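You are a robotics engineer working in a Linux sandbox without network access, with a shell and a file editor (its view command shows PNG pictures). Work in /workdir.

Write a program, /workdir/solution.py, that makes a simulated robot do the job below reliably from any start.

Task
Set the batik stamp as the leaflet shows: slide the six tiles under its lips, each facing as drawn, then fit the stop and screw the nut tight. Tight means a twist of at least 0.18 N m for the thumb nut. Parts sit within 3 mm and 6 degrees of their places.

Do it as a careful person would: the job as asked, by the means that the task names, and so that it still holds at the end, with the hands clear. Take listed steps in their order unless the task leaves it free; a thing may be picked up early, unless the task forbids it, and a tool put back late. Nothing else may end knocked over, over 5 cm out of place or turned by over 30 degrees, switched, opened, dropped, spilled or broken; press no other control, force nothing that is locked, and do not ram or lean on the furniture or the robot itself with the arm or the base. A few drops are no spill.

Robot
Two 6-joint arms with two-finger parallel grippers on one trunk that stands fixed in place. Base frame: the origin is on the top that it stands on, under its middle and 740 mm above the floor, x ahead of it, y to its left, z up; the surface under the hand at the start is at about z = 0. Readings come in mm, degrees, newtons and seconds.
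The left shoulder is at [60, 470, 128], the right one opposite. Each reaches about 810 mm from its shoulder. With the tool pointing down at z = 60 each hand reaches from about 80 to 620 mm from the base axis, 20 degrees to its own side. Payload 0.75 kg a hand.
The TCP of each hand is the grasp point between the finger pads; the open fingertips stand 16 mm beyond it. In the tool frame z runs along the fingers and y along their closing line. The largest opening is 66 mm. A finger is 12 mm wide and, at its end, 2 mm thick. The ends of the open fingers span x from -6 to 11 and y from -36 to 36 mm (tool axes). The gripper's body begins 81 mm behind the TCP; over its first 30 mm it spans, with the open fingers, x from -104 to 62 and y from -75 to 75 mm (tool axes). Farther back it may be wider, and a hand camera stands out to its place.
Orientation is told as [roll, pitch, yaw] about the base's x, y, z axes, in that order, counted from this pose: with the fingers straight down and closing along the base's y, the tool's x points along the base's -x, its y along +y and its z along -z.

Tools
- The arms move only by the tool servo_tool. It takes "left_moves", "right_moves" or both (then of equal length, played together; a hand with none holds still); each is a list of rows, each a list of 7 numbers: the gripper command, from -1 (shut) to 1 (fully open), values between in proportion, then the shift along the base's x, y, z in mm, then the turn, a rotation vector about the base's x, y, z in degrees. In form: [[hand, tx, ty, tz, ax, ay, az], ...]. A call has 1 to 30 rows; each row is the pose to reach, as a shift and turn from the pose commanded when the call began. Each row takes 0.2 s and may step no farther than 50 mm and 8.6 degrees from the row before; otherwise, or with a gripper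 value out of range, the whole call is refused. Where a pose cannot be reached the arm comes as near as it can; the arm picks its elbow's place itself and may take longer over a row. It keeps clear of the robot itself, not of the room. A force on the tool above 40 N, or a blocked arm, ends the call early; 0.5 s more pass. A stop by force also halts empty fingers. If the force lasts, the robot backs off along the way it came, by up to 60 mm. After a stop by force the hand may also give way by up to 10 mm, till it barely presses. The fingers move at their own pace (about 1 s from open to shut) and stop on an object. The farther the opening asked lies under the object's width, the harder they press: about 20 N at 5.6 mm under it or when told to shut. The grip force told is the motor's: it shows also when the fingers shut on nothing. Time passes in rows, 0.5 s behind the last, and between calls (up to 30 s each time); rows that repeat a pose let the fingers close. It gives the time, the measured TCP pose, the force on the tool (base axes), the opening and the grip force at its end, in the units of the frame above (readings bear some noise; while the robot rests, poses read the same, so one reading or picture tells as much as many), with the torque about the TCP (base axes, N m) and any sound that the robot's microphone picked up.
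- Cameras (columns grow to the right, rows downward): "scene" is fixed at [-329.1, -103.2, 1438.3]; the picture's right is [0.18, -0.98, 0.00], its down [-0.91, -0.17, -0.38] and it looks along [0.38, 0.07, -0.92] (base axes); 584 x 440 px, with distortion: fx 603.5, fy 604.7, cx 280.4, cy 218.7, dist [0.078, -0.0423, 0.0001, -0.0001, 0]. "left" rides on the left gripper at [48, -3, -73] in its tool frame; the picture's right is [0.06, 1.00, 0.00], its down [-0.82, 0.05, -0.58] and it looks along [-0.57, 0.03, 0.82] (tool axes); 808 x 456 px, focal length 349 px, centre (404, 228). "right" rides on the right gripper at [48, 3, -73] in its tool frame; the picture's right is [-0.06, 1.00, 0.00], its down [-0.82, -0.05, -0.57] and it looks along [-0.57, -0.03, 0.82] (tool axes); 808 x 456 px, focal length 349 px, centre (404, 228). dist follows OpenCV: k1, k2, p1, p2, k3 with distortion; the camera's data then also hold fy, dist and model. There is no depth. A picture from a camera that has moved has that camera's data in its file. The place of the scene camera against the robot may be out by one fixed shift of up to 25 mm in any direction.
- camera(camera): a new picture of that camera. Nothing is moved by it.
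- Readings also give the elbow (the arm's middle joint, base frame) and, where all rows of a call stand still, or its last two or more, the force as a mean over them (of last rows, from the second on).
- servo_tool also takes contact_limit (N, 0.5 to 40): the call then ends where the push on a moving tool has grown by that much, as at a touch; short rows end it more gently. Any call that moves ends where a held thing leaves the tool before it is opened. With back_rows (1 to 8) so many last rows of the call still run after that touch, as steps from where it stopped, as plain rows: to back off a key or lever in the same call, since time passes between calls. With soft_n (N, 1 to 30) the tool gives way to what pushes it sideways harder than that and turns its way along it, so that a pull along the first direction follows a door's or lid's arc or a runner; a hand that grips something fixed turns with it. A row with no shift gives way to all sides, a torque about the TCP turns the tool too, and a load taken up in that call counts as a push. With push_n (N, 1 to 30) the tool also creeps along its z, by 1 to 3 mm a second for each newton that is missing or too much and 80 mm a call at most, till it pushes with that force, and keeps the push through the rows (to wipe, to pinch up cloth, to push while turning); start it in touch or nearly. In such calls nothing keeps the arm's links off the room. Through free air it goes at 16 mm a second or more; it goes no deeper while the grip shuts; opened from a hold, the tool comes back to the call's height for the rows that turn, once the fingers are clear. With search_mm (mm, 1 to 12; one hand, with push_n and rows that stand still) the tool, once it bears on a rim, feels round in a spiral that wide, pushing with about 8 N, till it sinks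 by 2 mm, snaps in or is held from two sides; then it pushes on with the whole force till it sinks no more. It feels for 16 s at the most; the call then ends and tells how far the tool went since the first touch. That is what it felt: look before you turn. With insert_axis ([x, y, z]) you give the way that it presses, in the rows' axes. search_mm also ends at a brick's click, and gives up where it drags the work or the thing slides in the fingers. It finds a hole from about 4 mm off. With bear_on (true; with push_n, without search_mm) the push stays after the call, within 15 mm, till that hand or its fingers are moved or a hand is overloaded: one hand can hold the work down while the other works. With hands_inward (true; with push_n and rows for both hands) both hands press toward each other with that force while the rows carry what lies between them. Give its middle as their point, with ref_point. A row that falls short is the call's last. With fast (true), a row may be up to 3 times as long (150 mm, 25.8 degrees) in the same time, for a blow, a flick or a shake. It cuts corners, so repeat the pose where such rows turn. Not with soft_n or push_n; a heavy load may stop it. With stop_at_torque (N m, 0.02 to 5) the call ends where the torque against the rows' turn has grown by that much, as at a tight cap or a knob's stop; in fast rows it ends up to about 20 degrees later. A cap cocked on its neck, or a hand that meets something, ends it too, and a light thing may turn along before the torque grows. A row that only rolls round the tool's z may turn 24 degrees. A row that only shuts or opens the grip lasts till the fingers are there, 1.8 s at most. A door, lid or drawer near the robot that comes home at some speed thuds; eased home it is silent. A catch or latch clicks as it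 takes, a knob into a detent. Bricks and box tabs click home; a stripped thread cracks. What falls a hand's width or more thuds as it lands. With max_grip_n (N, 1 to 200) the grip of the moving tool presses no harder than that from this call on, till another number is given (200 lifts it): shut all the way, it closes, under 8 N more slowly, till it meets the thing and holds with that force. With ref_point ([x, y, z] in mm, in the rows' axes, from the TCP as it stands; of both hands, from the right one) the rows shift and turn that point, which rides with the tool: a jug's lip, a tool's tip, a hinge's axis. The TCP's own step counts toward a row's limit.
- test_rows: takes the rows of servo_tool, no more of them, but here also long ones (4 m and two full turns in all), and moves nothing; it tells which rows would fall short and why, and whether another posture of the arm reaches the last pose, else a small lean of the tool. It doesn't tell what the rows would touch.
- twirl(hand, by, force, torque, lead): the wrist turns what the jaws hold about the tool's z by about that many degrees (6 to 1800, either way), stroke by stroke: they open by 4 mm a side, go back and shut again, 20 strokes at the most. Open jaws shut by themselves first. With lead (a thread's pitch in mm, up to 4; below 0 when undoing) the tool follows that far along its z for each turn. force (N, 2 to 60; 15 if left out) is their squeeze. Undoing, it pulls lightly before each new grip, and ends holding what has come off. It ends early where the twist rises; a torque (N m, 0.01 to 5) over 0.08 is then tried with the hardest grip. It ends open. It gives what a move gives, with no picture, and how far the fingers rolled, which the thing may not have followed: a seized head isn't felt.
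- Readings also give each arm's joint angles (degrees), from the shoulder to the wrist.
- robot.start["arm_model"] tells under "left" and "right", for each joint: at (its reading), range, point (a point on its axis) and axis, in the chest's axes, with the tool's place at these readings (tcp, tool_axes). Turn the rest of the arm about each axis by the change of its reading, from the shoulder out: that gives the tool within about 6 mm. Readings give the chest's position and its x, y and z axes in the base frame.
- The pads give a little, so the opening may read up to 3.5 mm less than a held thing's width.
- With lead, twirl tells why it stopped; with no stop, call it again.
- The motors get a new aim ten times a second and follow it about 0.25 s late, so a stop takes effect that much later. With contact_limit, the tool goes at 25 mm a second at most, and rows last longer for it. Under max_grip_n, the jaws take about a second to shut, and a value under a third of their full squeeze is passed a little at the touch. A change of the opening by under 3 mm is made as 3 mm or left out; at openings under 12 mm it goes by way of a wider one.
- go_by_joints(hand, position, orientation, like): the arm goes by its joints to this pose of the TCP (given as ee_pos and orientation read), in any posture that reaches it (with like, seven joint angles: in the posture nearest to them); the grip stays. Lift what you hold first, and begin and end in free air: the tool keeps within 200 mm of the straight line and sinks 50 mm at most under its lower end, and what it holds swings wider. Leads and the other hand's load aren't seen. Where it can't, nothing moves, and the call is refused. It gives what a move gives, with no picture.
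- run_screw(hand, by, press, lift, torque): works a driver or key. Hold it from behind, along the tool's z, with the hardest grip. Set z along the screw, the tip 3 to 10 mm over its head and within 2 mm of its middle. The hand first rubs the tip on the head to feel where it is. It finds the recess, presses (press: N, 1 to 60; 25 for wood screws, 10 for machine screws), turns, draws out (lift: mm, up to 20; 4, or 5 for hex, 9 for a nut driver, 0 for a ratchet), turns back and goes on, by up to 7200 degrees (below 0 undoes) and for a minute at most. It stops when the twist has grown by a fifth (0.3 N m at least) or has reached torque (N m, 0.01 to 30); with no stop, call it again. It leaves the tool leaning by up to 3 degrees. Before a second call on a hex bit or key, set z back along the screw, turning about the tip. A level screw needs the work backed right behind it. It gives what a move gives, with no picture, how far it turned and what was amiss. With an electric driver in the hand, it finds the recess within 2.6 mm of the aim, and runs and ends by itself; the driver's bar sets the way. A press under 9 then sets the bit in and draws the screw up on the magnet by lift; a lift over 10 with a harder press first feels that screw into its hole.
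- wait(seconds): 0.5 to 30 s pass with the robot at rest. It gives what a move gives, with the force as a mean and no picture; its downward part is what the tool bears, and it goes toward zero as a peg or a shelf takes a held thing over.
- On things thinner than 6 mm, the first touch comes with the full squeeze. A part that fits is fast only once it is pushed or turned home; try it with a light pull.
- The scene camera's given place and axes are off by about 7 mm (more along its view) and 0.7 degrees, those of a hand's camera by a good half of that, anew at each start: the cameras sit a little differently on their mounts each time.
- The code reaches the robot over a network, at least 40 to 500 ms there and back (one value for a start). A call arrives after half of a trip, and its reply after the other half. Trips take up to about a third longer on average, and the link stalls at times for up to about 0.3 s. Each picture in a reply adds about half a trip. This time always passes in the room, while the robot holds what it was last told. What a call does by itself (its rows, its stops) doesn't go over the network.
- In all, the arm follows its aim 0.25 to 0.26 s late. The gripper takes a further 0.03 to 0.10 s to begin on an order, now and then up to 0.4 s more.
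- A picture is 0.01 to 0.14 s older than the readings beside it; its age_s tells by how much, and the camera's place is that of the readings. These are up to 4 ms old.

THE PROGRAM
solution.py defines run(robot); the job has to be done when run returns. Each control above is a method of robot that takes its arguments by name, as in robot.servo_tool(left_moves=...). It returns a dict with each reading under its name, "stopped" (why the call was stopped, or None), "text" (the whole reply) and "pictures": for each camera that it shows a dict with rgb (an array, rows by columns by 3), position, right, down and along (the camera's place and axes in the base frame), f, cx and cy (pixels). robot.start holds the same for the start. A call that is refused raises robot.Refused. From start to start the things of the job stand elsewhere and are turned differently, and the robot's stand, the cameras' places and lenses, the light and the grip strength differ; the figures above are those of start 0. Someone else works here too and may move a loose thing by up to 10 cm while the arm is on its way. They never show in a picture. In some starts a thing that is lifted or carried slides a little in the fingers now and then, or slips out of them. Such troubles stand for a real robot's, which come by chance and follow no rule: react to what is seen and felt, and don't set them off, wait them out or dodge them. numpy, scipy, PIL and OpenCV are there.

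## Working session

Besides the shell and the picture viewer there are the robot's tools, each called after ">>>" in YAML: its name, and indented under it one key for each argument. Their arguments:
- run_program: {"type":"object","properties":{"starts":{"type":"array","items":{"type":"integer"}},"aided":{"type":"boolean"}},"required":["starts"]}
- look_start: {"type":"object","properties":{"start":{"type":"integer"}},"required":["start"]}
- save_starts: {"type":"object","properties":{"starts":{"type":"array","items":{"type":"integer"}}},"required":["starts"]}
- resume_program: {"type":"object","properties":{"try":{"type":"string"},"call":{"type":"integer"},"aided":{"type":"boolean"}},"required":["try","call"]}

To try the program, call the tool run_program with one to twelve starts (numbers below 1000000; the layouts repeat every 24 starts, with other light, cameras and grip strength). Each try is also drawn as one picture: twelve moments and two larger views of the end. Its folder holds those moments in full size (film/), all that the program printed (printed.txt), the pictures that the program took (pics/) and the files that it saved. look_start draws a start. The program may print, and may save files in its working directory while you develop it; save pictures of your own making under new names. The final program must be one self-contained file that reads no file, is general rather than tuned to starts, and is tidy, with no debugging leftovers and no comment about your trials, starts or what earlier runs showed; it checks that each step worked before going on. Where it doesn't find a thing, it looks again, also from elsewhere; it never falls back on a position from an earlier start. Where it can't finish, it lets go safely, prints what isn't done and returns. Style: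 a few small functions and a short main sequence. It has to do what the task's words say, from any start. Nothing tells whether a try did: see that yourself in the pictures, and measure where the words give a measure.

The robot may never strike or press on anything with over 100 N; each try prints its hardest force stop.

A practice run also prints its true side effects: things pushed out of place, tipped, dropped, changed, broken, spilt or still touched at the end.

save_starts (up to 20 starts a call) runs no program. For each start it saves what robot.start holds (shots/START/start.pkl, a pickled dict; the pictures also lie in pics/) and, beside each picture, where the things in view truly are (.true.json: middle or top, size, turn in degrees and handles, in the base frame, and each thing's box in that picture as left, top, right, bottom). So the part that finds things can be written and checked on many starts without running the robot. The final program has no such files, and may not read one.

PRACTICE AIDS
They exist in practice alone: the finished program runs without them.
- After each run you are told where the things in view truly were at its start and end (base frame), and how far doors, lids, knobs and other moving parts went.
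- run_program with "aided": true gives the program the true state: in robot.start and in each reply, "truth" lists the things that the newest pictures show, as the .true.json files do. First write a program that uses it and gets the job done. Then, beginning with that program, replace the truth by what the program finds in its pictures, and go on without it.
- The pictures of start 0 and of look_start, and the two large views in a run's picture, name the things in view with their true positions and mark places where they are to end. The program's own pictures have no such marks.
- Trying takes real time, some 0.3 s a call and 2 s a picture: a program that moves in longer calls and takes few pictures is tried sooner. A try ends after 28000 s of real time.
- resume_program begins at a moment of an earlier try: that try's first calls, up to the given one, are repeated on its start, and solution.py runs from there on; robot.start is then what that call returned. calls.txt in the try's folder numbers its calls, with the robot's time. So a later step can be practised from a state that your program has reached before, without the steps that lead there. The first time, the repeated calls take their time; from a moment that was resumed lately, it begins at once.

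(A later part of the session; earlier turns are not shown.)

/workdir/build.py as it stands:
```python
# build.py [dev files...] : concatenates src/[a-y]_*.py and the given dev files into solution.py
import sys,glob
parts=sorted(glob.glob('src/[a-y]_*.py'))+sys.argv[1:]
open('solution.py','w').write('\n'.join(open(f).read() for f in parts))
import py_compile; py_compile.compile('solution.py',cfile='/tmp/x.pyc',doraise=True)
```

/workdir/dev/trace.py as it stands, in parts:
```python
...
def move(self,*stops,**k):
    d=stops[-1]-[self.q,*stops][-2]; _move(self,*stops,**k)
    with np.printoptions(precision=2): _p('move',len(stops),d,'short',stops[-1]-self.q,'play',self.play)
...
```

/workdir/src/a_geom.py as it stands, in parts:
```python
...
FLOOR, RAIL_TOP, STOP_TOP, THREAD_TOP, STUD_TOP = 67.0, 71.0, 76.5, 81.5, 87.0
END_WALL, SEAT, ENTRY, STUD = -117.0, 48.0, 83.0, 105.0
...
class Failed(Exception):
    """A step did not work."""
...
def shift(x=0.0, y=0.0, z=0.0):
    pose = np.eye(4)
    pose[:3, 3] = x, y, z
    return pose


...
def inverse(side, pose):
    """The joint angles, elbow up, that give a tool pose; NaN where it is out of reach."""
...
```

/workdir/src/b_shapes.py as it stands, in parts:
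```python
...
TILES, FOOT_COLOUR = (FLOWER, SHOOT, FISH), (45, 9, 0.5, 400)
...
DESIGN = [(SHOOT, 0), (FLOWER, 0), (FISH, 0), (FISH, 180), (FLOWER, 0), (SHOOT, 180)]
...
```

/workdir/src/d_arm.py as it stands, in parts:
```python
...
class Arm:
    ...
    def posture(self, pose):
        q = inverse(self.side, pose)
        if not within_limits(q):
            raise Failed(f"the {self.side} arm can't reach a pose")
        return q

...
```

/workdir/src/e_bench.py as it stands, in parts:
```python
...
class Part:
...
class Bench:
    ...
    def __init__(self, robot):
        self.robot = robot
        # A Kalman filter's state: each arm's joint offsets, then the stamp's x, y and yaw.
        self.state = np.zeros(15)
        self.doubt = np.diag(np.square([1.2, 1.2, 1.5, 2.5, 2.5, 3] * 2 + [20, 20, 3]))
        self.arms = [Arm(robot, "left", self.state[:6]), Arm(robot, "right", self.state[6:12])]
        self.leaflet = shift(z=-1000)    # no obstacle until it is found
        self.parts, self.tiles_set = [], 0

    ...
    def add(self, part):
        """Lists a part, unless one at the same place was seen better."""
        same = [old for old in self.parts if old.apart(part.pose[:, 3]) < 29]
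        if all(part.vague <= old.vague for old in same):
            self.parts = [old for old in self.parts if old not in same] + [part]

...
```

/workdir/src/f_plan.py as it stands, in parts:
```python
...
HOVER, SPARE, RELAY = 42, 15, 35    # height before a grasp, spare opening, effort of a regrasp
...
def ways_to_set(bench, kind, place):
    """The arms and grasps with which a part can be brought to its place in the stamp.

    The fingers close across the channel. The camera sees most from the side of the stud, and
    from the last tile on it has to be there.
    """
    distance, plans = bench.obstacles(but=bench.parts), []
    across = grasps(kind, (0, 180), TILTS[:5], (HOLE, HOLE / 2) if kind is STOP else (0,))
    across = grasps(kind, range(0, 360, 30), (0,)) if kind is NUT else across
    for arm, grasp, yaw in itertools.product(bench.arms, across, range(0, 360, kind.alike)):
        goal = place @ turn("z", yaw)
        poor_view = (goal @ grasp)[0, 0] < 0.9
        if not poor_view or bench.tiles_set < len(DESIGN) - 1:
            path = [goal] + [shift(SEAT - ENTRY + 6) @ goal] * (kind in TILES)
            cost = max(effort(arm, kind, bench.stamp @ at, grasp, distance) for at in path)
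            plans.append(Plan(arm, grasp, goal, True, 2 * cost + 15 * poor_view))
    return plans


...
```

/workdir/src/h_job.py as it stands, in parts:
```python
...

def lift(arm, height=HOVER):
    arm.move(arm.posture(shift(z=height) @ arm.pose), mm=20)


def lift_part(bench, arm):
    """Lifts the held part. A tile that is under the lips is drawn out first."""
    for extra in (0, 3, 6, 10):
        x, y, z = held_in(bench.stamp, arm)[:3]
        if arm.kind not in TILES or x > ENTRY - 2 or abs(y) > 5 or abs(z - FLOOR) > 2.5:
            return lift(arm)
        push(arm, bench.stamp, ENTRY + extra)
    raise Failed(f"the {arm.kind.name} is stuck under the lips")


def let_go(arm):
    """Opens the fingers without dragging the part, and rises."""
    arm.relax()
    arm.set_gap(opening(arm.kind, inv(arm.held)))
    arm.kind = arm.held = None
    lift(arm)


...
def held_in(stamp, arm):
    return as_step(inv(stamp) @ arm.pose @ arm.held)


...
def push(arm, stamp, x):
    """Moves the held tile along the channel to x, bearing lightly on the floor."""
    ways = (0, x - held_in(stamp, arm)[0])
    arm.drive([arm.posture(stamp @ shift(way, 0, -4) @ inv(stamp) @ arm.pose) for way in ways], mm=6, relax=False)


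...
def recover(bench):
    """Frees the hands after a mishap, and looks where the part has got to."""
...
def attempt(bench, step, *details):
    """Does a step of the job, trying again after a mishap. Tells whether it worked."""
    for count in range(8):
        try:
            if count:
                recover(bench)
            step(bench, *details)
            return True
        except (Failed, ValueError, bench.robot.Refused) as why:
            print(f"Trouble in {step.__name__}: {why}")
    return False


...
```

View /workdir/v/a.png

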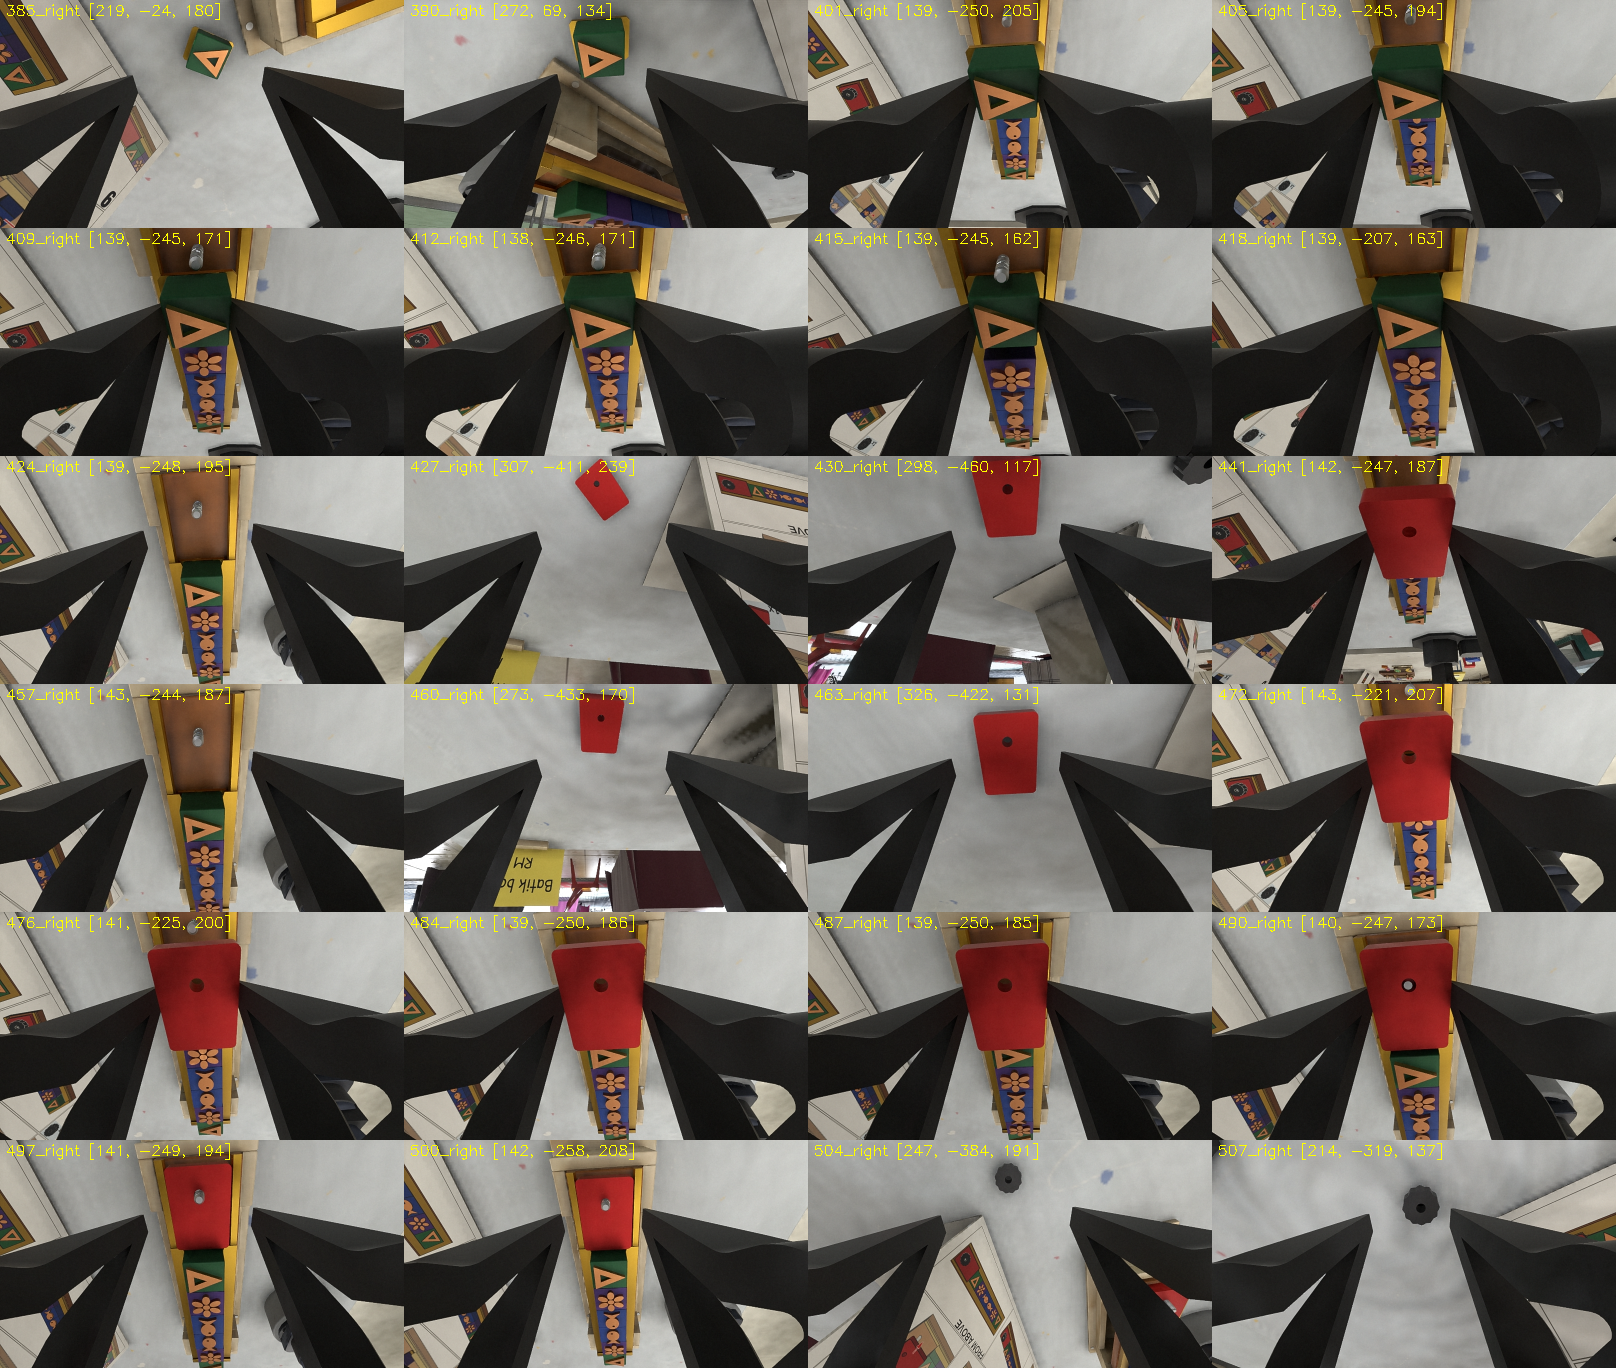

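```bash
cd /workdir; cat ed.py; python - <<'E'
def sub(f,a,b):
    s=open(f).read(); assert s.count(a)==1,(f,a,s.count(a)); open(f,'w').write(s.replace(a,b))
sub('src/f_plan.py','''    The fingers close across the channel. The camera sees most from the side of the stud, and
    from the last tile on it has to be there.
''','''    The fingers close across the channel. The camera sees most when the hand is upright with the camera
    toward the stud. From the last tile on it has to be on that side, and each retry makes the view count more.
''')
sub('src/f_plan.py','''        poor_view = (goal @ grasp)[0, 0] < 0.9
        if not poor_view or bench.tiles_set < len(DESIGN) - 1:
''','''        askew = 1 - (goal @ grasp)[0, 0]
        if askew < 0.1 or bench.tiles_set < len(DESIGN) - 1:
''')
sub('src/f_plan.py','2 * cost + 15 * poor_view))','2 * cost + askew * (7.5 + 500 * bench.retries)))')
sub('src/e_bench.py','self.parts, self.tiles_set = [], 0','self.parts, self.tiles_set, self.retries = [], 0, 0')
sub('src/h_job.py','''def lift(arm, height=HOVER):
    arm.move(arm.posture(shift(z=height) @ arm.pose), mm=20)
''','''def lift(arm):
    """Raises the hand straight up, by less where the arm's reach ends."""
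    higher = (inverse(arm.side, shift(z=height) @ arm.pose) for height in range(HOVER, 0, -6))
    arm.move(next(filter(within_limits, higher), arm.q), mm=20)
''')
sub('src/h_job.py','''    """Lifts the held part. A tile that is under the lips is drawn out first."""
    for extra in (0, 3, 6, 10):
        x, y, z = held_in(bench.stamp, arm)[:3]
        if arm.kind not in TILES or x > ENTRY - 2 or abs(y) > 5 or abs(z - FLOOR) > 2.5:
            return lift(arm)
        push(arm, bench.stamp, ENTRY + extra)
    raise Failed(f"the {arm.kind.name} is stuck under the lips")
''','''    """Lifts the held part. A tile that is under the lips is drawn out first, or else left there."""
    kind = arm.kind
    for extra in (0, 3, 6, 10):
        x, y, z = held_in(bench.stamp, arm)[:3]
        if kind not in TILES or x > ENTRY - 2 or abs(y) > 5 or abs(z - FLOOR) > 2.5:
            return lift(arm)
        push(arm, bench.stamp, ENTRY + extra)
    bench.add(Part(kind, arm.pose @ arm.held))
    let_go(arm)
    raise Failed(f"the {kind.name} is stuck under the lips")
''')
sub('src/h_job.py','''    for count in range(8):
        try:
            if count:
                recover(bench)
''','''    for retries in range(8):
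        bench.retries = retries
        try:
            if retries:
                recover(bench)
''')
E
grep -n "lift(" src/*.py; cat dev/mishap.py; cat summ.py
cat > dev/blind.py <<'E'

# ---- development: on the first attempt of some steps the stamp "is not seen" at a random moment
_rng=np.random.default_rng(); _blind={}
_stamp_in0=stamp_in
def stamp_in(bench,arm,view):
    if arm.kind and not bench.retries:
        key=(bench.tiles_set,arm.kind.name)
        _blind.setdefault(key,int(_rng.integers(1,7)) if _rng.random()<0.6 else -1)
        _blind[key]-=1
        if _blind[key]==0: raise Failed(f"INJECTED at {held_in(bench.stamp,arm)[:3]} {arm.kind.name}")
    return _stamp_in0(bench,arm,view)
E
python build.py dev/blind.py dev/trace.py
```

```text
def sub(f,*pairs):
    s=open(f).read()
    for a,b in zip(pairs[::2],pairs[1::2]):
        assert a in s,(f,a); s=s.replace(a,b)
    open(f,'w').write(s)
def tail(f,start,new,end=None):
    s=open(f).read(); a=s.index(start); b=s.index(end,a) if end else len(s); open(f,'w').write(s[:a]+new+s[b:])
src/h_job.py:12:def lift(arm):
src/h_job.py:24:            return lift(arm)
src/h_job.py:36:    lift(arm)
src/h_job.py:237:    lift(arm)
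src/h_job.py:272:                lift(arm)

# provoked mishaps (development only)
_MODES=['side','flange','high','stamp','hover','side','flange','high']
_m={'done':False}
def _drop(arm):
    arm.jaw=.45; arm.send([arm.aim]); arm.jaw=-1.; 
    arm.move(arm.posture(shift(z=35)@arm.pose)); arm.kind; print('DROPPED',_m['mode'])
    raise Failed('provoked drop')
_pick=pick_up
def pick_up(bench,part,plan):
    mode=_m.setdefault('mode',_MODES[int(abs(bench.robot.start['left_ee_pos'][0]*10))%len(_MODES)])
    if _m['done'] or bench.tiles_set<1 or mode not in('side','flange','high'): return _pick(bench,part,plan)
    if mode!='high':
        dist=bench.obstacles(but=[part])
        gs=grasps(part.kind,(0,180) if mode=='side' else (90,270),(32,-32,20,-20))
        p=easiest([Plan(a,g,None,False,effort(a,part.kind,part.pose,g,dist)-abs(g[:2,2]).sum()*60) for a in bench.arms for g in gs])
        if p is NO_PLAN: return _pick(bench,part,plan)
        plan=p
    if not _pick(bench,part,plan): return False
    arm=plan.arm; _m['done']=True
    if mode=='high':
        arm.move(arm.posture(shift(z=90)@arm.pose@turn('y',10)))
    else:
        ax='y' if mode=='side' else 'x'; best=None
        for s in (1,-1):
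            lean=shift(z=26)@turn(ax,s*66)@shift(z=-14.5)
            p=easiest(ways_to_put(bench,Part(part.kind,part.pose),arm,inv(arm.held),lean))
            best=easiest([p]+([best] if best else []))
        go(bench,arm,arm.posture(shift(z=30)@best.goal@inv(arm.held))); arm.settle(best.goal,ROUGH)
    _drop(arm)
_bring=bring
def bring(bench,*a):
    r=_bring(bench,*a)
    if not _m['done'] and bench.tiles_set==1 and _m['mode']=='stamp': _m['done']=True; _drop(r[0])
    return r
_pd=press_down
def press_down(arm,d):
    if not _m['done'] and _m.get('n') and _m['mode']=='hover': _m['done']=True; _drop(arm)
    _pd(arm,d)
_st=set_tile
def set_tile(bench,*a):
    if bench.tiles_set<2: _st(bench,*a); _m['n']=1
def fit_stop(b): pass
def screw_nut(b): pass
# summ.py RUNPREFIX: troubles and key numbers per start
import sys,glob,re
for d in sorted(glob.glob(f'/workdir/runs/{sys.argv[1]}_*'),key=lambda d:int(d.split('start')[1])):
    L=open(d+'/trace.txt').read().split('\n'); L=[l for l in L if l]
    ck=[l.split()[-1] for l in L if 'CKPT' in l]
    tw=[l for l in L if '= roll' in l]; tw=[float(re.search(r'twist (\S+)',l)[1]) for l in tw]
    n=lambda s: sum(s in l for l in L)
    print(d.split('/')[-1],'layout',int(d.split('start')[1])%24,'t',L[-1].split()[1],'ck',ck[-1],'picks',n('pick_up True'),'/',n('pick_up False'),'presses',n('= press_down'),'strokes',n('= stroke'),'twist',max(tw,default=0),'|',open(d+'/printed.txt').read().count('Not done') and 'NOT DONE' or 'ok')
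    step=''
    for l in L:
        if 'CKPT' in l: step=l.split()[-1]
        if 'RAISED' in l or 'REFUSED' in l: print('    ',step,re.sub(r'\s+',' ',l.replace('RAISED Failed','').replace('; the commanded pose is now the measured one',''))[:150])
```

>>> run_program:
  starts: [155,145,146,148,150,151,132,134,136,138,141,143]

```text
start 155: the program ran to its end; ended at 1274 s after 770 calls; force stops 0; side effects: none; picture: runs/035_start155/film.png
truly, at the start (base frame, mm): shoot tile middle [224.0, -74.0, 15.0], turned 108.0 degrees; flower tile middle [200.0, -327.0, 15.0], turned -64.0 degrees; fish tile middle [178.0, 324.0, 15.0], turned -13.0 degrees; fish tile middle [195.0, -249.0, 15.0], turned 4.0 degrees; flower tile middle [130.0, 172.0, 15.0], turned 58.0 degrees; shoot tile middle [254.0, 142.0, 15.0], turned 4.0 degrees; end stop middle [276.0, -225.0, 5.0], turned 95.0 degrees; thumb nut middle [-7.0, -315.0, 7.0], turned 24.0 degrees; leaflet middle [413.0, 24.0, 133.0], turned -91.0 degrees; stamp back middle [140.0, 0.0, 49.0], turned -90.0 degrees
truly, at the end (base frame, mm): shoot tile middle [140.0, 102.0, 81.0], turned -90.0 degrees; flower tile middle [140.0, 72.0, 81.0], turned -90.0 degrees; fish tile middle [140.0, 12.0, 81.0], turned 90.0 degrees; fish tile middle [140.0, 42.0, 81.0], turned -90.0 degrees; flower tile middle [140.0, -18.0, 81.0], turned 90.0 degrees; shoot tile middle [140.0, -48.0, 81.0], turned 90.0 degrees; end stop middle [140.0, -92.0, 71.0], turned -90.0 degrees; thumb nut middle [140.0, -105.0, 82.0], turned 20.0 degrees
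Trouble in set_tile: INJECTED at [82.1 -0.2 77.7] shoot tile
Trouble in set_tile: INJECTED at [48.8 -0.3 66.1] flower tile
Trouble in set_tile: INJECTED at [84.7 -0.7 74.0] fish tile
Trouble in set_tile: INJECTED at [48.3  0.1 66.2] fish tile
Trouble in set_tile: the stamp was not seen from close by
Trouble in screw_nut: INJECTED at [104.2   0.5  92.6] nut

start 145: the program ran to its end; ended at 1403 s after 710 calls; force stops 0; side effects: none; picture: runs/035_start145/film.png
truly, at the start (base frame, mm): shoot tile middle [235.0, -65.0, 15.0], turned -3.0 degrees; flower tile middle [44.0, -175.0, 15.0], turned 35.0 degrees; fish tile middle [205.0, 114.0, 15.0], turned 74.0 degrees; fish tile middle [240.0, -172.0, 15.0], turned -93.0 degrees; flower tile middle [183.0, 264.0, 15.0], turned -146.0 degrees; shoot tile middle [339.0, 185.0, 15.0], turned -48.0 degrees; end stop middle [354.0, -401.0, 5.0], turned -134.0 degrees; thumb nut middle [259.0, -338.0, 7.0], turned 62.0 degrees; leaflet middle [400.0, -100.0, 133.0], turned -92.0 degrees; stamp back middle [140.0, -100.0, 49.0], turned -90.0 degrees
truly, at the end (base frame, mm): shoot tile middle [140.0, 2.0, 81.0], turned -90.0 degrees; flower tile middle [140.0, -28.0, 81.0], turned 90.0 degrees; fish tile middle [140.0, -88.0, 81.0], turned 90.0 degrees; fish tile middle [140.0, -58.0, 81.0], turned -90.0 degrees; flower tile middle [140.0, -118.0, 81.0], turned -90.0 degrees; shoot tile middle [140.0, -148.0, 81.0], turned 90.0 degrees; end stop middle [140.0, -193.0, 71.0], turned -90.0 degrees; thumb nut middle [140.0, -205.0, 82.0], turned 138.0 degrees; stamp back middle [140.0, -100.0, 49.0], turned -90.0 degrees; leaflet middle [400.0, -100.0, 133.0], turned -92.0 degrees
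Trouble in set_tile: the right arm did not get there (stopped in row 7 (right hand): the held thing left the tool; the commanded pose is now the measured one)
Trouble in set_tile: INJECTED at [84.6 -0.3 66.8] fish tile
Trouble in set_tile: INJECTED at [83.8 -0.6 75.4] fish tile
Trouble in set_tile: INJECTED at [83.9 -0.6 66.1] flower tile
Trouble in set_tile: INJECTED at [81.9 -0.1 78.6] shoot tile
Trouble in screw_nut: INJECTED at [104.4  -0.1  91.3] nut

start 146: the program ran to its end; ended at 1150 s after 666 calls; force stops 0; side effects: none; picture: runs/035_start146/film.png
truly, at the start (base frame, mm): shoot tile middle [479.0, -56.0, 15.0], turned -144.0 degrees; flower tile middle [477.0, 297.0, 15.0], turned 166.0 degrees; fish tile middle [356.0, -127.0, 15.0], turned -156.0 degrees; fish tile middle [202.0, 369.0, 15.0], turned 108.0 degrees; flower tile middle [550.0, -190.0, 15.0], turned -121.0 degrees; shoot tile middle [516.0, -121.0, 15.0], turned -128.0 degrees; end stop middle [477.0, 175.0, 5.0], turned -20.0 degrees; thumb nut middle [352.0, 457.0, 7.0], turned 87.0 degrees; stamp back middle [360.0, 100.0, 49.0], turned 90.0 degrees; leaflet middle [174.0, 6.0, 133.0], turned 86.0 degrees
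truly, at the end (base frame, mm): shoot tile middle [360.0, -1.0, 81.0], turned 90.0 degrees; flower tile middle [360.0, 29.0, 81.0], turned 90.0 degrees; fish tile middle [360.0, 89.0, 81.0], turned -90.0 degrees; fish tile middle [360.0, 59.0, 81.0], turned 90.0 degrees; flower tile middle [360.0, 119.0, 81.0], turned -90.0 degrees; shoot tile middle [360.0, 149.0, 81.0], turned -90.0 degrees; end stop middle [360.0, 193.0, 71.0], turned 90.0 degrees; thumb nut middle [360.0, 206.0, 82.0], turned -7.0 degrees
Trouble in set_tile: INJECTED at [84.0  2.5 74.5] fish tile
Trouble in set_tile: INJECTED at [45.8  0.2 66.1] fish tile
Trouble in set_tile: INJECTED at [47.8 -0.5 66.5] shoot tile
Trouble in fit_stop: INJECTED at [ 70.3   0.9 108.1] stop

start 148: the program ran to its end; ended at 1309 s after 791 calls; force stops 0; side effects: none; picture: runs/035_start148/film.png
truly, at the start (base frame, mm): shoot tile middle [260.0, -259.0, 15.0], turned -124.0 degrees; flower tile middle [262.0, 193.0, 15.0], turned -84.0 degrees; fish tile middle [288.0, -402.0, 15.0], turned 28.0 degrees; fish tile middle [-2.0, 268.0, 15.0], turned 51.0 degrees; flower tile middle [121.0, -227.0, 15.0], turned -66.0 degrees; shoot tile middle [-19.0, -163.0, 15.0], turned -1.0 degrees; end stop middle [9.0, 139.0, 5.0], turned -30.0 degrees; thumb nut middle [201.0, 340.0, 7.0], turned -146.0 degrees
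truly, at the end (base frame, mm): shoot tile middle [110.0, -2.0, 81.0], turned -90.0 degrees; flower tile middle [110.0, -122.0, 81.0], turned -90.0 degrees; fish tile middle [110.0, -62.0, 81.0], turned -90.0 degrees; fish tile middle [110.0, -92.0, 81.0], turned 90.0 degrees; flower tile middle [110.0, -32.0, 81.0], turned -90.0 degrees; shoot tile middle [110.0, -152.0, 81.0], turned 90.0 degrees; end stop middle [110.0, 42.0, 71.0], turned 90.0 degrees; thumb nut middle [110.0, 55.0, 82.0], turned 172.0 degrees
Trouble in set_tile: INJECTED at [82.4  0.2 77.3] flower tile
Trouble in set_tile: INJECTED at [48.9  0.2 67.3] fish tile
Trouble in set_tile: INJECTED at [83.5  0.1 77.9] fish tile
Trouble in set_tile: INJECTED at [82.3 -0.1 67.5] flower tile
Trouble in set_tile: INJECTED at [ 82.9  -0.6 113.5] shoot tile
Trouble in fit_stop: INJECTED at [92.5 -1.2 91.4] stop
Trouble in screw_nut: INJECTED at [ 85.9   1.6 100.2] nut

start 150: the program ran to its end; ended at 1126 s after 652 calls; force stops 0; side effects: none; picture: runs/035_start150/film.png
truly, at the start (base frame, mm): shoot tile middle [213.0, -3.0, 15.0], turned -35.0 degrees; flower tile middle [192.0, -403.0, 15.0], turned 66.0 degrees; fish tile middle [109.0, 119.0, 15.0], turned -104.0 degrees; fish tile middle [108.0, -307.0, 15.0], turned 44.0 degrees; flower tile middle [193.0, 143.0, 15.0], turned -109.0 degrees; shoot tile middle [230.0, 223.0, 15.0], turned 7.0 degrees; end stop middle [23.0, -317.0, 5.0], turned 159.0 degrees; thumb nut middle [80.0, -215.0, 7.0], turned -55.0 degrees; leaflet middle [426.0, -133.0, 133.0], turned -91.0 degrees; stamp back middle [140.0, -50.0, 49.0], turned -90.0 degrees
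truly, at the end (base frame, mm): shoot tile middle [140.0, -98.0, 81.0], turned 90.0 degrees; flower tile middle [140.0, 22.0, 81.0], turned 90.0 degrees; fish tile middle [140.0, -38.0, 81.0], turned 90.0 degrees; fish tile middle [140.0, -8.0, 81.0], turned -90.0 degrees; flower tile middle [140.0, -68.0, 81.0], turned 90.0 degrees; shoot tile middle [140.0, 52.0, 81.0], turned -90.0 degrees; end stop middle [140.0, -143.0, 71.0], turned -91.0 degrees; thumb nut middle [140.0, -155.0, 82.0], turned -44.0 degrees; leaflet middle [426.0, -133.0, 133.0], turned -91.0 degrees
Trouble in set_tile: the shoot tile can't be grasped
Trouble in set_tile: INJECTED at [49.6 -0.5 66.7] flower tile
Trouble in set_tile: the right arm did not get there (stopped in row 7 (right hand): the held thing left the tool; the commanded pose is now the measured one)
Trouble in fit_stop: INJECTED at [93.9  1.2 92.8] stop

start 151: the program ran to its end; ended at 1188 s after 693 calls; force stops 0; side effects: none; picture: runs/035_start151/film.png
truly, at the start (base frame, mm): shoot tile middle [244.0, 337.0, 15.0], turned 104.0 degrees; flower tile middle [265.0, -231.0, 15.0], turned -159.0 degrees; fish tile middle [216.0, 77.0, 15.0], turned 156.0 degrees; fish tile middle [49.0, -180.0, 15.0], turned -72.0 degrees; flower tile middle [18.0, 241.0, 15.0], turned 126.0 degrees; shoot tile middle [-19.0, 178.0, 15.0], turned 154.0 degrees; end stop middle [156.0, -350.0, 5.0], turned 148.0 degrees; thumb nut middle [131.0, -190.0, 7.0], turned 88.0 degrees; leaflet middle [427.0, 56.0, 133.0], turned -87.0 degrees
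truly, at the end (base frame, mm): shoot tile middle [140.0, -48.0, 81.0], turned 90.0 degrees; flower tile middle [140.0, 72.0, 81.0], turned -90.0 degrees; fish tile middle [140.0, 12.0, 81.0], turned 90.0 degrees; fish tile middle [140.0, 42.0, 81.0], turned -90.0 degrees; flower tile middle [140.0, -18.0, 81.0], turned 90.0 degrees; shoot tile middle [140.0, 102.0, 81.0], turned -90.0 degrees; end stop middle [140.0, -93.0, 71.0], turned -90.0 degrees; thumb nut middle [140.0, -105.0, 82.0], turned 80.0 degrees
Trouble in set_tile: INJECTED at [ 80.8  -2.1 115.5] flower tile
Trouble in set_tile: INJECTED at [48.7 -0.2 66.6] fish tile
Trouble in set_tile: INJECTED at [82.6  0.1 66.8] fish tile
Trouble in set_tile: INJECTED at [81.6  0.5 67.6] flower tile
Trouble in fit_stop: the right arm did not get there (stopped in row 15 (right hand): the held thing left the tool; the commanded pose is now the measured one)
Trouble in fit_stop: the right arm did not get there (stopped in row 10 (right hand): the held thing left the tool; the commanded pose is now the measured one)
Trouble in screw_nut: INJECTED at [104.5   0.2  92.6] nut

start 132: the program ran to its end; ended at 1171 s after 641 calls; force stops 0; side effects: none; picture: runs/035_start132/film.png
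truly, at the start (base frame, mm): shoot tile middle [88.0, 323.0, 15.0], turned -2.0 degrees; flower tile middle [157.0, -324.0, 15.0], turned -28.0 degrees; fish tile middle [262.0, 154.0, 15.0], turned -94.0 degrees; fish tile middle [22.0, -230.0, 15.0], turned -83.0 degrees; flower tile middle [25.0, 216.0, 15.0], turned 95.0 degrees; shoot tile middle [277.0, 256.0, 15.0], turned 141.0 degrees; end stop middle [287.0, -436.0, 5.0], turned -175.0 degrees; thumb nut middle [58.0, -170.0, 7.0], turned 40.0 degrees; leaflet middle [348.0, -109.0, 133.0], turned -102.0 degrees; stamp back middle [140.0, 0.0, 49.0], turned -90.0 degrees
truly, at the end (base frame, mm): shoot tile middle [140.0, -48.0, 81.0], turned 90.0 degrees; flower tile middle [140.0, 72.0, 81.0], turned -90.0 degrees; fish tile middle [140.0, 12.0, 81.0], turned 90.0 degrees; fish tile middle [140.0, 42.0, 81.0], turned -90.0 degrees; flower tile middle [139.0, -18.0, 81.0], turned 90.0 degrees; shoot tile middle [140.0, 102.0, 81.0], turned -90.0 degrees; end stop middle [140.0, -93.0, 71.0], turned -90.0 degrees; thumb nut middle [140.0, -105.0, 82.0], turned 51.0 degrees; leaflet middle [348.0, -109.0, 133.0], turned -102.0 degrees
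Trouble in set_tile: INJECTED at [48.7  0.2 66.9] flower tile
Trouble in set_tile: INJECTED at [47.0  0.1 66.9] fish tile
Trouble in set_tile: INJECTED at [ 84.3  -1.7 103.3] fish tile
Trouble in set_tile: INJECTED at [82.0  0.0 67.2] flower tile

start 134: the program ran to its end; ended at 1140 s after 662 calls; force stops 0; side effects: none; picture: runs/035_start134/film.png
truly, at the start (base frame, mm): shoot tile middle [75.0, 233.0, 15.0], turned 14.0 degrees; flower tile middle [191.0, -266.0, 15.0], turned -145.0 degrees; fish tile middle [274.0, 81.0, 15.0], turned -143.0 degrees; fish tile middle [282.0, -32.0, 15.0], turned -157.0 degrees; flower tile middle [144.0, 337.0, 15.0], turned -142.0 degrees; shoot tile middle [56.0, 80.0, 15.0], turned 103.0 degrees; end stop middle [84.0, -223.0, 5.0], turned 79.0 degrees; thumb nut middle [153.0, -168.0, 7.0], turned 58.0 degrees
truly, at the end (base frame, mm): shoot tile middle [140.0, -48.0, 81.0], turned 90.0 degrees; flower tile middle [140.0, 72.0, 81.0], turned -90.0 degrees; fish tile middle [140.0, 12.0, 81.0], turned 90.0 degrees; fish tile middle [140.0, 42.0, 81.0], turned -90.0 degrees; flower tile middle [140.0, -18.0, 81.0], turned -90.0 degrees; shoot tile middle [140.0, 102.0, 81.0], turned -90.0 degrees; end stop middle [140.0, -92.0, 71.0], turned -90.0 degrees; thumb nut middle [140.0, -105.0, 82.0], turned 46.0 degrees
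Trouble in set_tile: INJECTED at [82.1  0.5 77.3] shoot tile
Trouble in set_tile: INJECTED at [ 82.1  -3.6 114.4] fish tile
Trouble in set_tile: INJECTED at [82.3 -0.1 76.1] fish tile
Trouble in set_tile: INJECTED at [81.1 -0.8 79.5] flower tile
Trouble in set_tile: INJECTED at [82.0 -0.5 75.8] shoot tile

start 136: the program ran to its end; ended at 1465 s after 711 calls; force stops 0; side effects: none; picture: runs/035_start136/film.png
truly, at the start (base frame, mm): shoot tile middle [91.0, 134.0, 15.0], turned 108.0 degrees; flower tile middle [96.0, -282.0, 15.0], turned -66.0 degrees; fish tile middle [163.0, 303.0, 15.0], turned 165.0 degrees; fish tile middle [223.0, -168.0, 15.0], turned 166.0 degrees; flower tile middle [217.0, 212.0, 15.0], turned -128.0 degrees; shoot tile middle [221.0, -6.0, 15.0], turned -29.0 degrees; end stop middle [272.0, -250.0, 5.0], turned -96.0 degrees; thumb nut middle [-47.0, -138.0, 7.0], turned 24.0 degrees; leaflet middle [421.0, -26.0, 133.0], turned -87.0 degrees; stamp back middle [140.0, -100.0, 49.0], turned -90.0 degrees
truly, at the end (base frame, mm): shoot tile middle [140.0, -148.0, 81.0], turned 90.0 degrees; flower tile middle [140.0, -28.0, 81.0], turned -90.0 degrees; fish tile middle [140.0, -88.0, 81.0], turned 90.0 degrees; fish tile middle [140.0, -58.0, 81.0], turned -90.0 degrees; flower tile middle [140.0, -118.0, 81.0], turned -90.0 degrees; shoot tile middle [140.0, 2.0, 81.0], turned -90.0 degrees; end stop middle [139.0, -193.0, 71.0], turned -90.0 degrees; thumb nut middle [140.0, -205.0, 82.0], turned -72.0 degrees; stamp back middle [140.0, -100.0, 49.0], turned -90.0 degrees
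Trouble in set_tile: INJECTED at [46.6  0.3 66.2] shoot tile
Trouble in set_tile: INJECTED at [46.7  0.2 66.6] flower tile
Trouble in set_tile: INJECTED at [81.7 -0.1 76.4] fish tile
Trouble in set_tile: INJECTED at [82.3  0.1 78.0] fish tile
Trouble in set_tile: the right arm did not get there (stopped in row 7 (right hand): the held thing left the tool; the commanded pose is now the measured one)
Trouble in fit_stop: INJECTED at [92.8  0.6 94.0] stop
Trouble in screw_nut: INJECTED at [ 83.7   0.8 118.9] nut

start 138: the program ran to its end; ended at 951 s after 557 calls; force stops 0; side effects: none; picture: runs/035_start138/film.png
truly, at the start (base frame, mm): shoot tile middle [37.0, 223.0, 15.0], turned 122.0 degrees; flower tile middle [126.0, -85.0, 15.0], turned 8.0 degrees; fish tile middle [40.0, 140.0, 15.0], turned 65.0 degrees; fish tile middle [161.0, -177.0, 15.0], turned -113.0 degrees; flower tile middle [263.0, 31.0, 15.0], turned 9.0 degrees; shoot tile middle [165.0, 347.0, 15.0], turned -165.0 degrees; end stop middle [78.0, -216.0, 5.0], turned 136.0 degrees; thumb nut middle [-7.0, -191.0, 7.0], turned -5.0 degrees; leaflet middle [441.0, 116.0, 133.0], turned -85.0 degrees; stamp back middle [140.0, 100.0, 49.0], turned -90.0 degrees
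truly, at the end (base frame, mm): shoot tile middle [140.0, 202.0, 81.0], turned -90.0 degrees; flower tile middle [140.0, 172.0, 81.0], turned 90.0 degrees; fish tile middle [140.0, 112.0, 81.0], turned 90.0 degrees; fish tile middle [140.0, 142.0, 81.0], turned -90.0 degrees; flower tile middle [140.0, 82.0, 81.0], turned 90.0 degrees; shoot tile middle [140.0, 52.0, 81.0], turned 90.0 degrees; end stop middle [140.0, 6.0, 71.0], turned -89.0 degrees; thumb nut middle [140.0, -5.0, 82.0], turned -42.0 degrees; stamp back middle [140.0, 100.0, 49.0], turned -90.0 degrees
Trouble in set_tile: INJECTED at [81.9 -0.4 66.5] fish tile
Trouble in set_tile: INJECTED at [82.7 -0.5 66.8] shoot tile

start 141: the program ran to its end; ended at 1196 s after 662 calls; force stops 0; side effects: none; picture: runs/035_start141/film.png
truly, at the start (base frame, mm): shoot tile middle [220.0, 190.0, 15.0], turned 156.0 degrees; flower tile middle [346.0, -198.0, 15.0], turned -115.0 degrees; fish tile middle [44.0, 223.0, 15.0], turned 63.0 degrees; fish tile middle [119.0, -314.0, 15.0], turned -130.0 degrees; flower tile middle [118.0, 173.0, 15.0], turned 18.0 degrees; shoot tile middle [34.0, 135.0, 15.0], turned 14.0 degrees; end stop middle [125.0, -197.0, 5.0], turned -139.0 degrees; thumb nut middle [239.0, -4.0, 7.0], turned 48.0 degrees; leaflet middle [419.0, 82.0, 133.0], turned -98.0 degrees
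truly, at the end (base frame, mm): shoot tile middle [140.0, 102.0, 81.0], turned -90.0 degrees; flower tile middle [140.0, 72.0, 81.0], turned 90.0 degrees; fish tile middle [140.0, 12.0, 81.0], turned 90.0 degrees; fish tile middle [140.0, 42.0, 81.0], turned -90.0 degrees; flower tile middle [140.0, -18.0, 81.0], turned -90.0 degrees; shoot tile middle [140.0, -48.0, 81.0], turned 90.0 degrees; end stop middle [140.0, -92.0, 71.0], turned -91.0 degrees; thumb nut middle [140.0, -105.0, 82.0], turned -9.0 degrees
Trouble in set_tile: INJECTED at [51.5  0.4 66.5] shoot tile
Trouble in set_tile: INJECTED at [ 79.2   3.0 112.4] flower tile
Trouble in set_tile: INJECTED at [81.5 -0.3 66.8] fish tile
Trouble in set_tile: INJECTED at [84.0 -0.1 66.5] flower tile

start 143: the program ran to its end; ended at 1328 s after 726 calls; force stops 0; side effects: none; picture: runs/035_start143/film.png
truly, at the start (base frame, mm): shoot tile middle [222.0, -72.0, 15.0], turned -124.0 degrees; flower tile middle [254.0, -212.0, 15.0], turned 172.0 degrees; fish tile middle [-7.0, 264.0, 15.0], turned 77.0 degrees; fish tile middle [46.0, -198.0, 15.0], turned -122.0 degrees; flower tile middle [231.0, 14.0, 15.0], turned 147.0 degrees; shoot tile middle [208.0, 114.0, 15.0], turned 79.0 degrees; end stop middle [62.0, -318.0, 5.0], turned 43.0 degrees; thumb nut middle [230.0, -343.0, 7.0], turned -18.0 degrees; leaflet middle [444.0, -108.0, 133.0], turned -73.0 degrees; stamp back middle [140.0, -100.0, 49.0], turned -90.0 degrees
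truly, at the end (base frame, mm): shoot tile middle [140.0, 2.0, 81.0], turned -90.0 degrees; flower tile middle [140.0, -28.0, 81.0], turned -90.0 degrees; fish tile middle [140.0, -88.0, 81.0], turned 90.0 degrees; fish tile middle [140.0, -58.0, 81.0], turned -90.0 degrees; flower tile middle [140.0, -118.0, 81.0], turned 90.0 degrees; shoot tile middle [140.0, -148.0, 81.0], turned 90.0 degrees; end stop middle [139.0, -193.0, 71.0], turned -90.0 degrees; thumb nut middle [140.0, -205.0, 82.0], turned 7.0 degrees; stamp back middle [140.0, -100.0, 49.0], turned -90.0 degrees
Trouble in set_tile: INJECTED at [83.1  0.0 77.4] shoot tile
Trouble in set_tile: INJECTED at [46.4  0.0 66.4] flower tile
Trouble in set_tile: INJECTED at [82.8  0.2 76.4] fish tile
Trouble in set_tile: INJECTED at [46.7  0.8 66.6] fish tile
Trouble in set_tile: INJECTED at [82.3 -0.1 77.0] flower tile
Trouble in set_tile: INJECTED at [ 78.8   0.6 117.5] shoot tile
Trouble in fit_stop: the right arm did not get there (stopped in row 6 (right hand): the held thing left the tool; the commanded pose is now the measured one)
Trouble in screw_nut: INJECTED at [105.4  -0.5  81.3] nut
```

```bash
cd /workdir; python summ.py 035 | grep layout; python build.py; cp -r src old/src_036; md5sum solution.py; awk 'length>120' solution.py; grep -nE "open\(|pickle|INJECT|_p\(" solution.py; python -m pyflakes solution.py 2>&1 | head
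```

```text
035_start132 layout 12 t 1170 ck 8 picks 16 / 0 presses 12 strokes 8 twist 0.35 | ok
035_start134 layout 14 t 1140 ck 8 picks 18 / 0 presses 9 strokes 8 twist 0.35 | ok
035_start136 layout 16 t 1465 ck 8 picks 16 / 1 presses 11 strokes 8 twist 0.34 | ok
035_start138 layout 18 t 951 ck 8 picks 13 / 0 presses 11 strokes 8 twist 0.32 | ok
035_start141 layout 21 t 1196 ck 8 picks 16 / 0 presses 12 strokes 8 twist 0.39 | ok
035_start143 layout 23 t 1328 ck 8 picks 17 / 0 presses 10 strokes 8 twist 0.34 | ok
035_start145 layout 1 t 1403 ck 8 picks 15 / 0 presses 11 strokes 8 twist 0.41 | ok
035_start146 layout 2 t 1150 ck 8 picks 16 / 1 presses 11 strokes 8 twist 0.32 | ok
035_start148 layout 4 t 1308 ck 8 picks 17 / 0 presses 11 strokes 13 twist 0.34 | ok
035_start150 layout 6 t 1126 ck 8 picks 13 / 0 presses 10 strokes 9 twist 0.36 | ok
035_start151 layout 7 t 1188 ck 8 picks 17 / 1 presses 11 strokes 8 twist 0.33 | ok
035_start155 layout 11 t 1274 ck 8 picks 18 / 1 presses 11 strokes 8 twist 0.36 | ok
69ee790220c1dd4e4e19190ac3e5824f  solution.py
python3.13: No module named pyflakes
```

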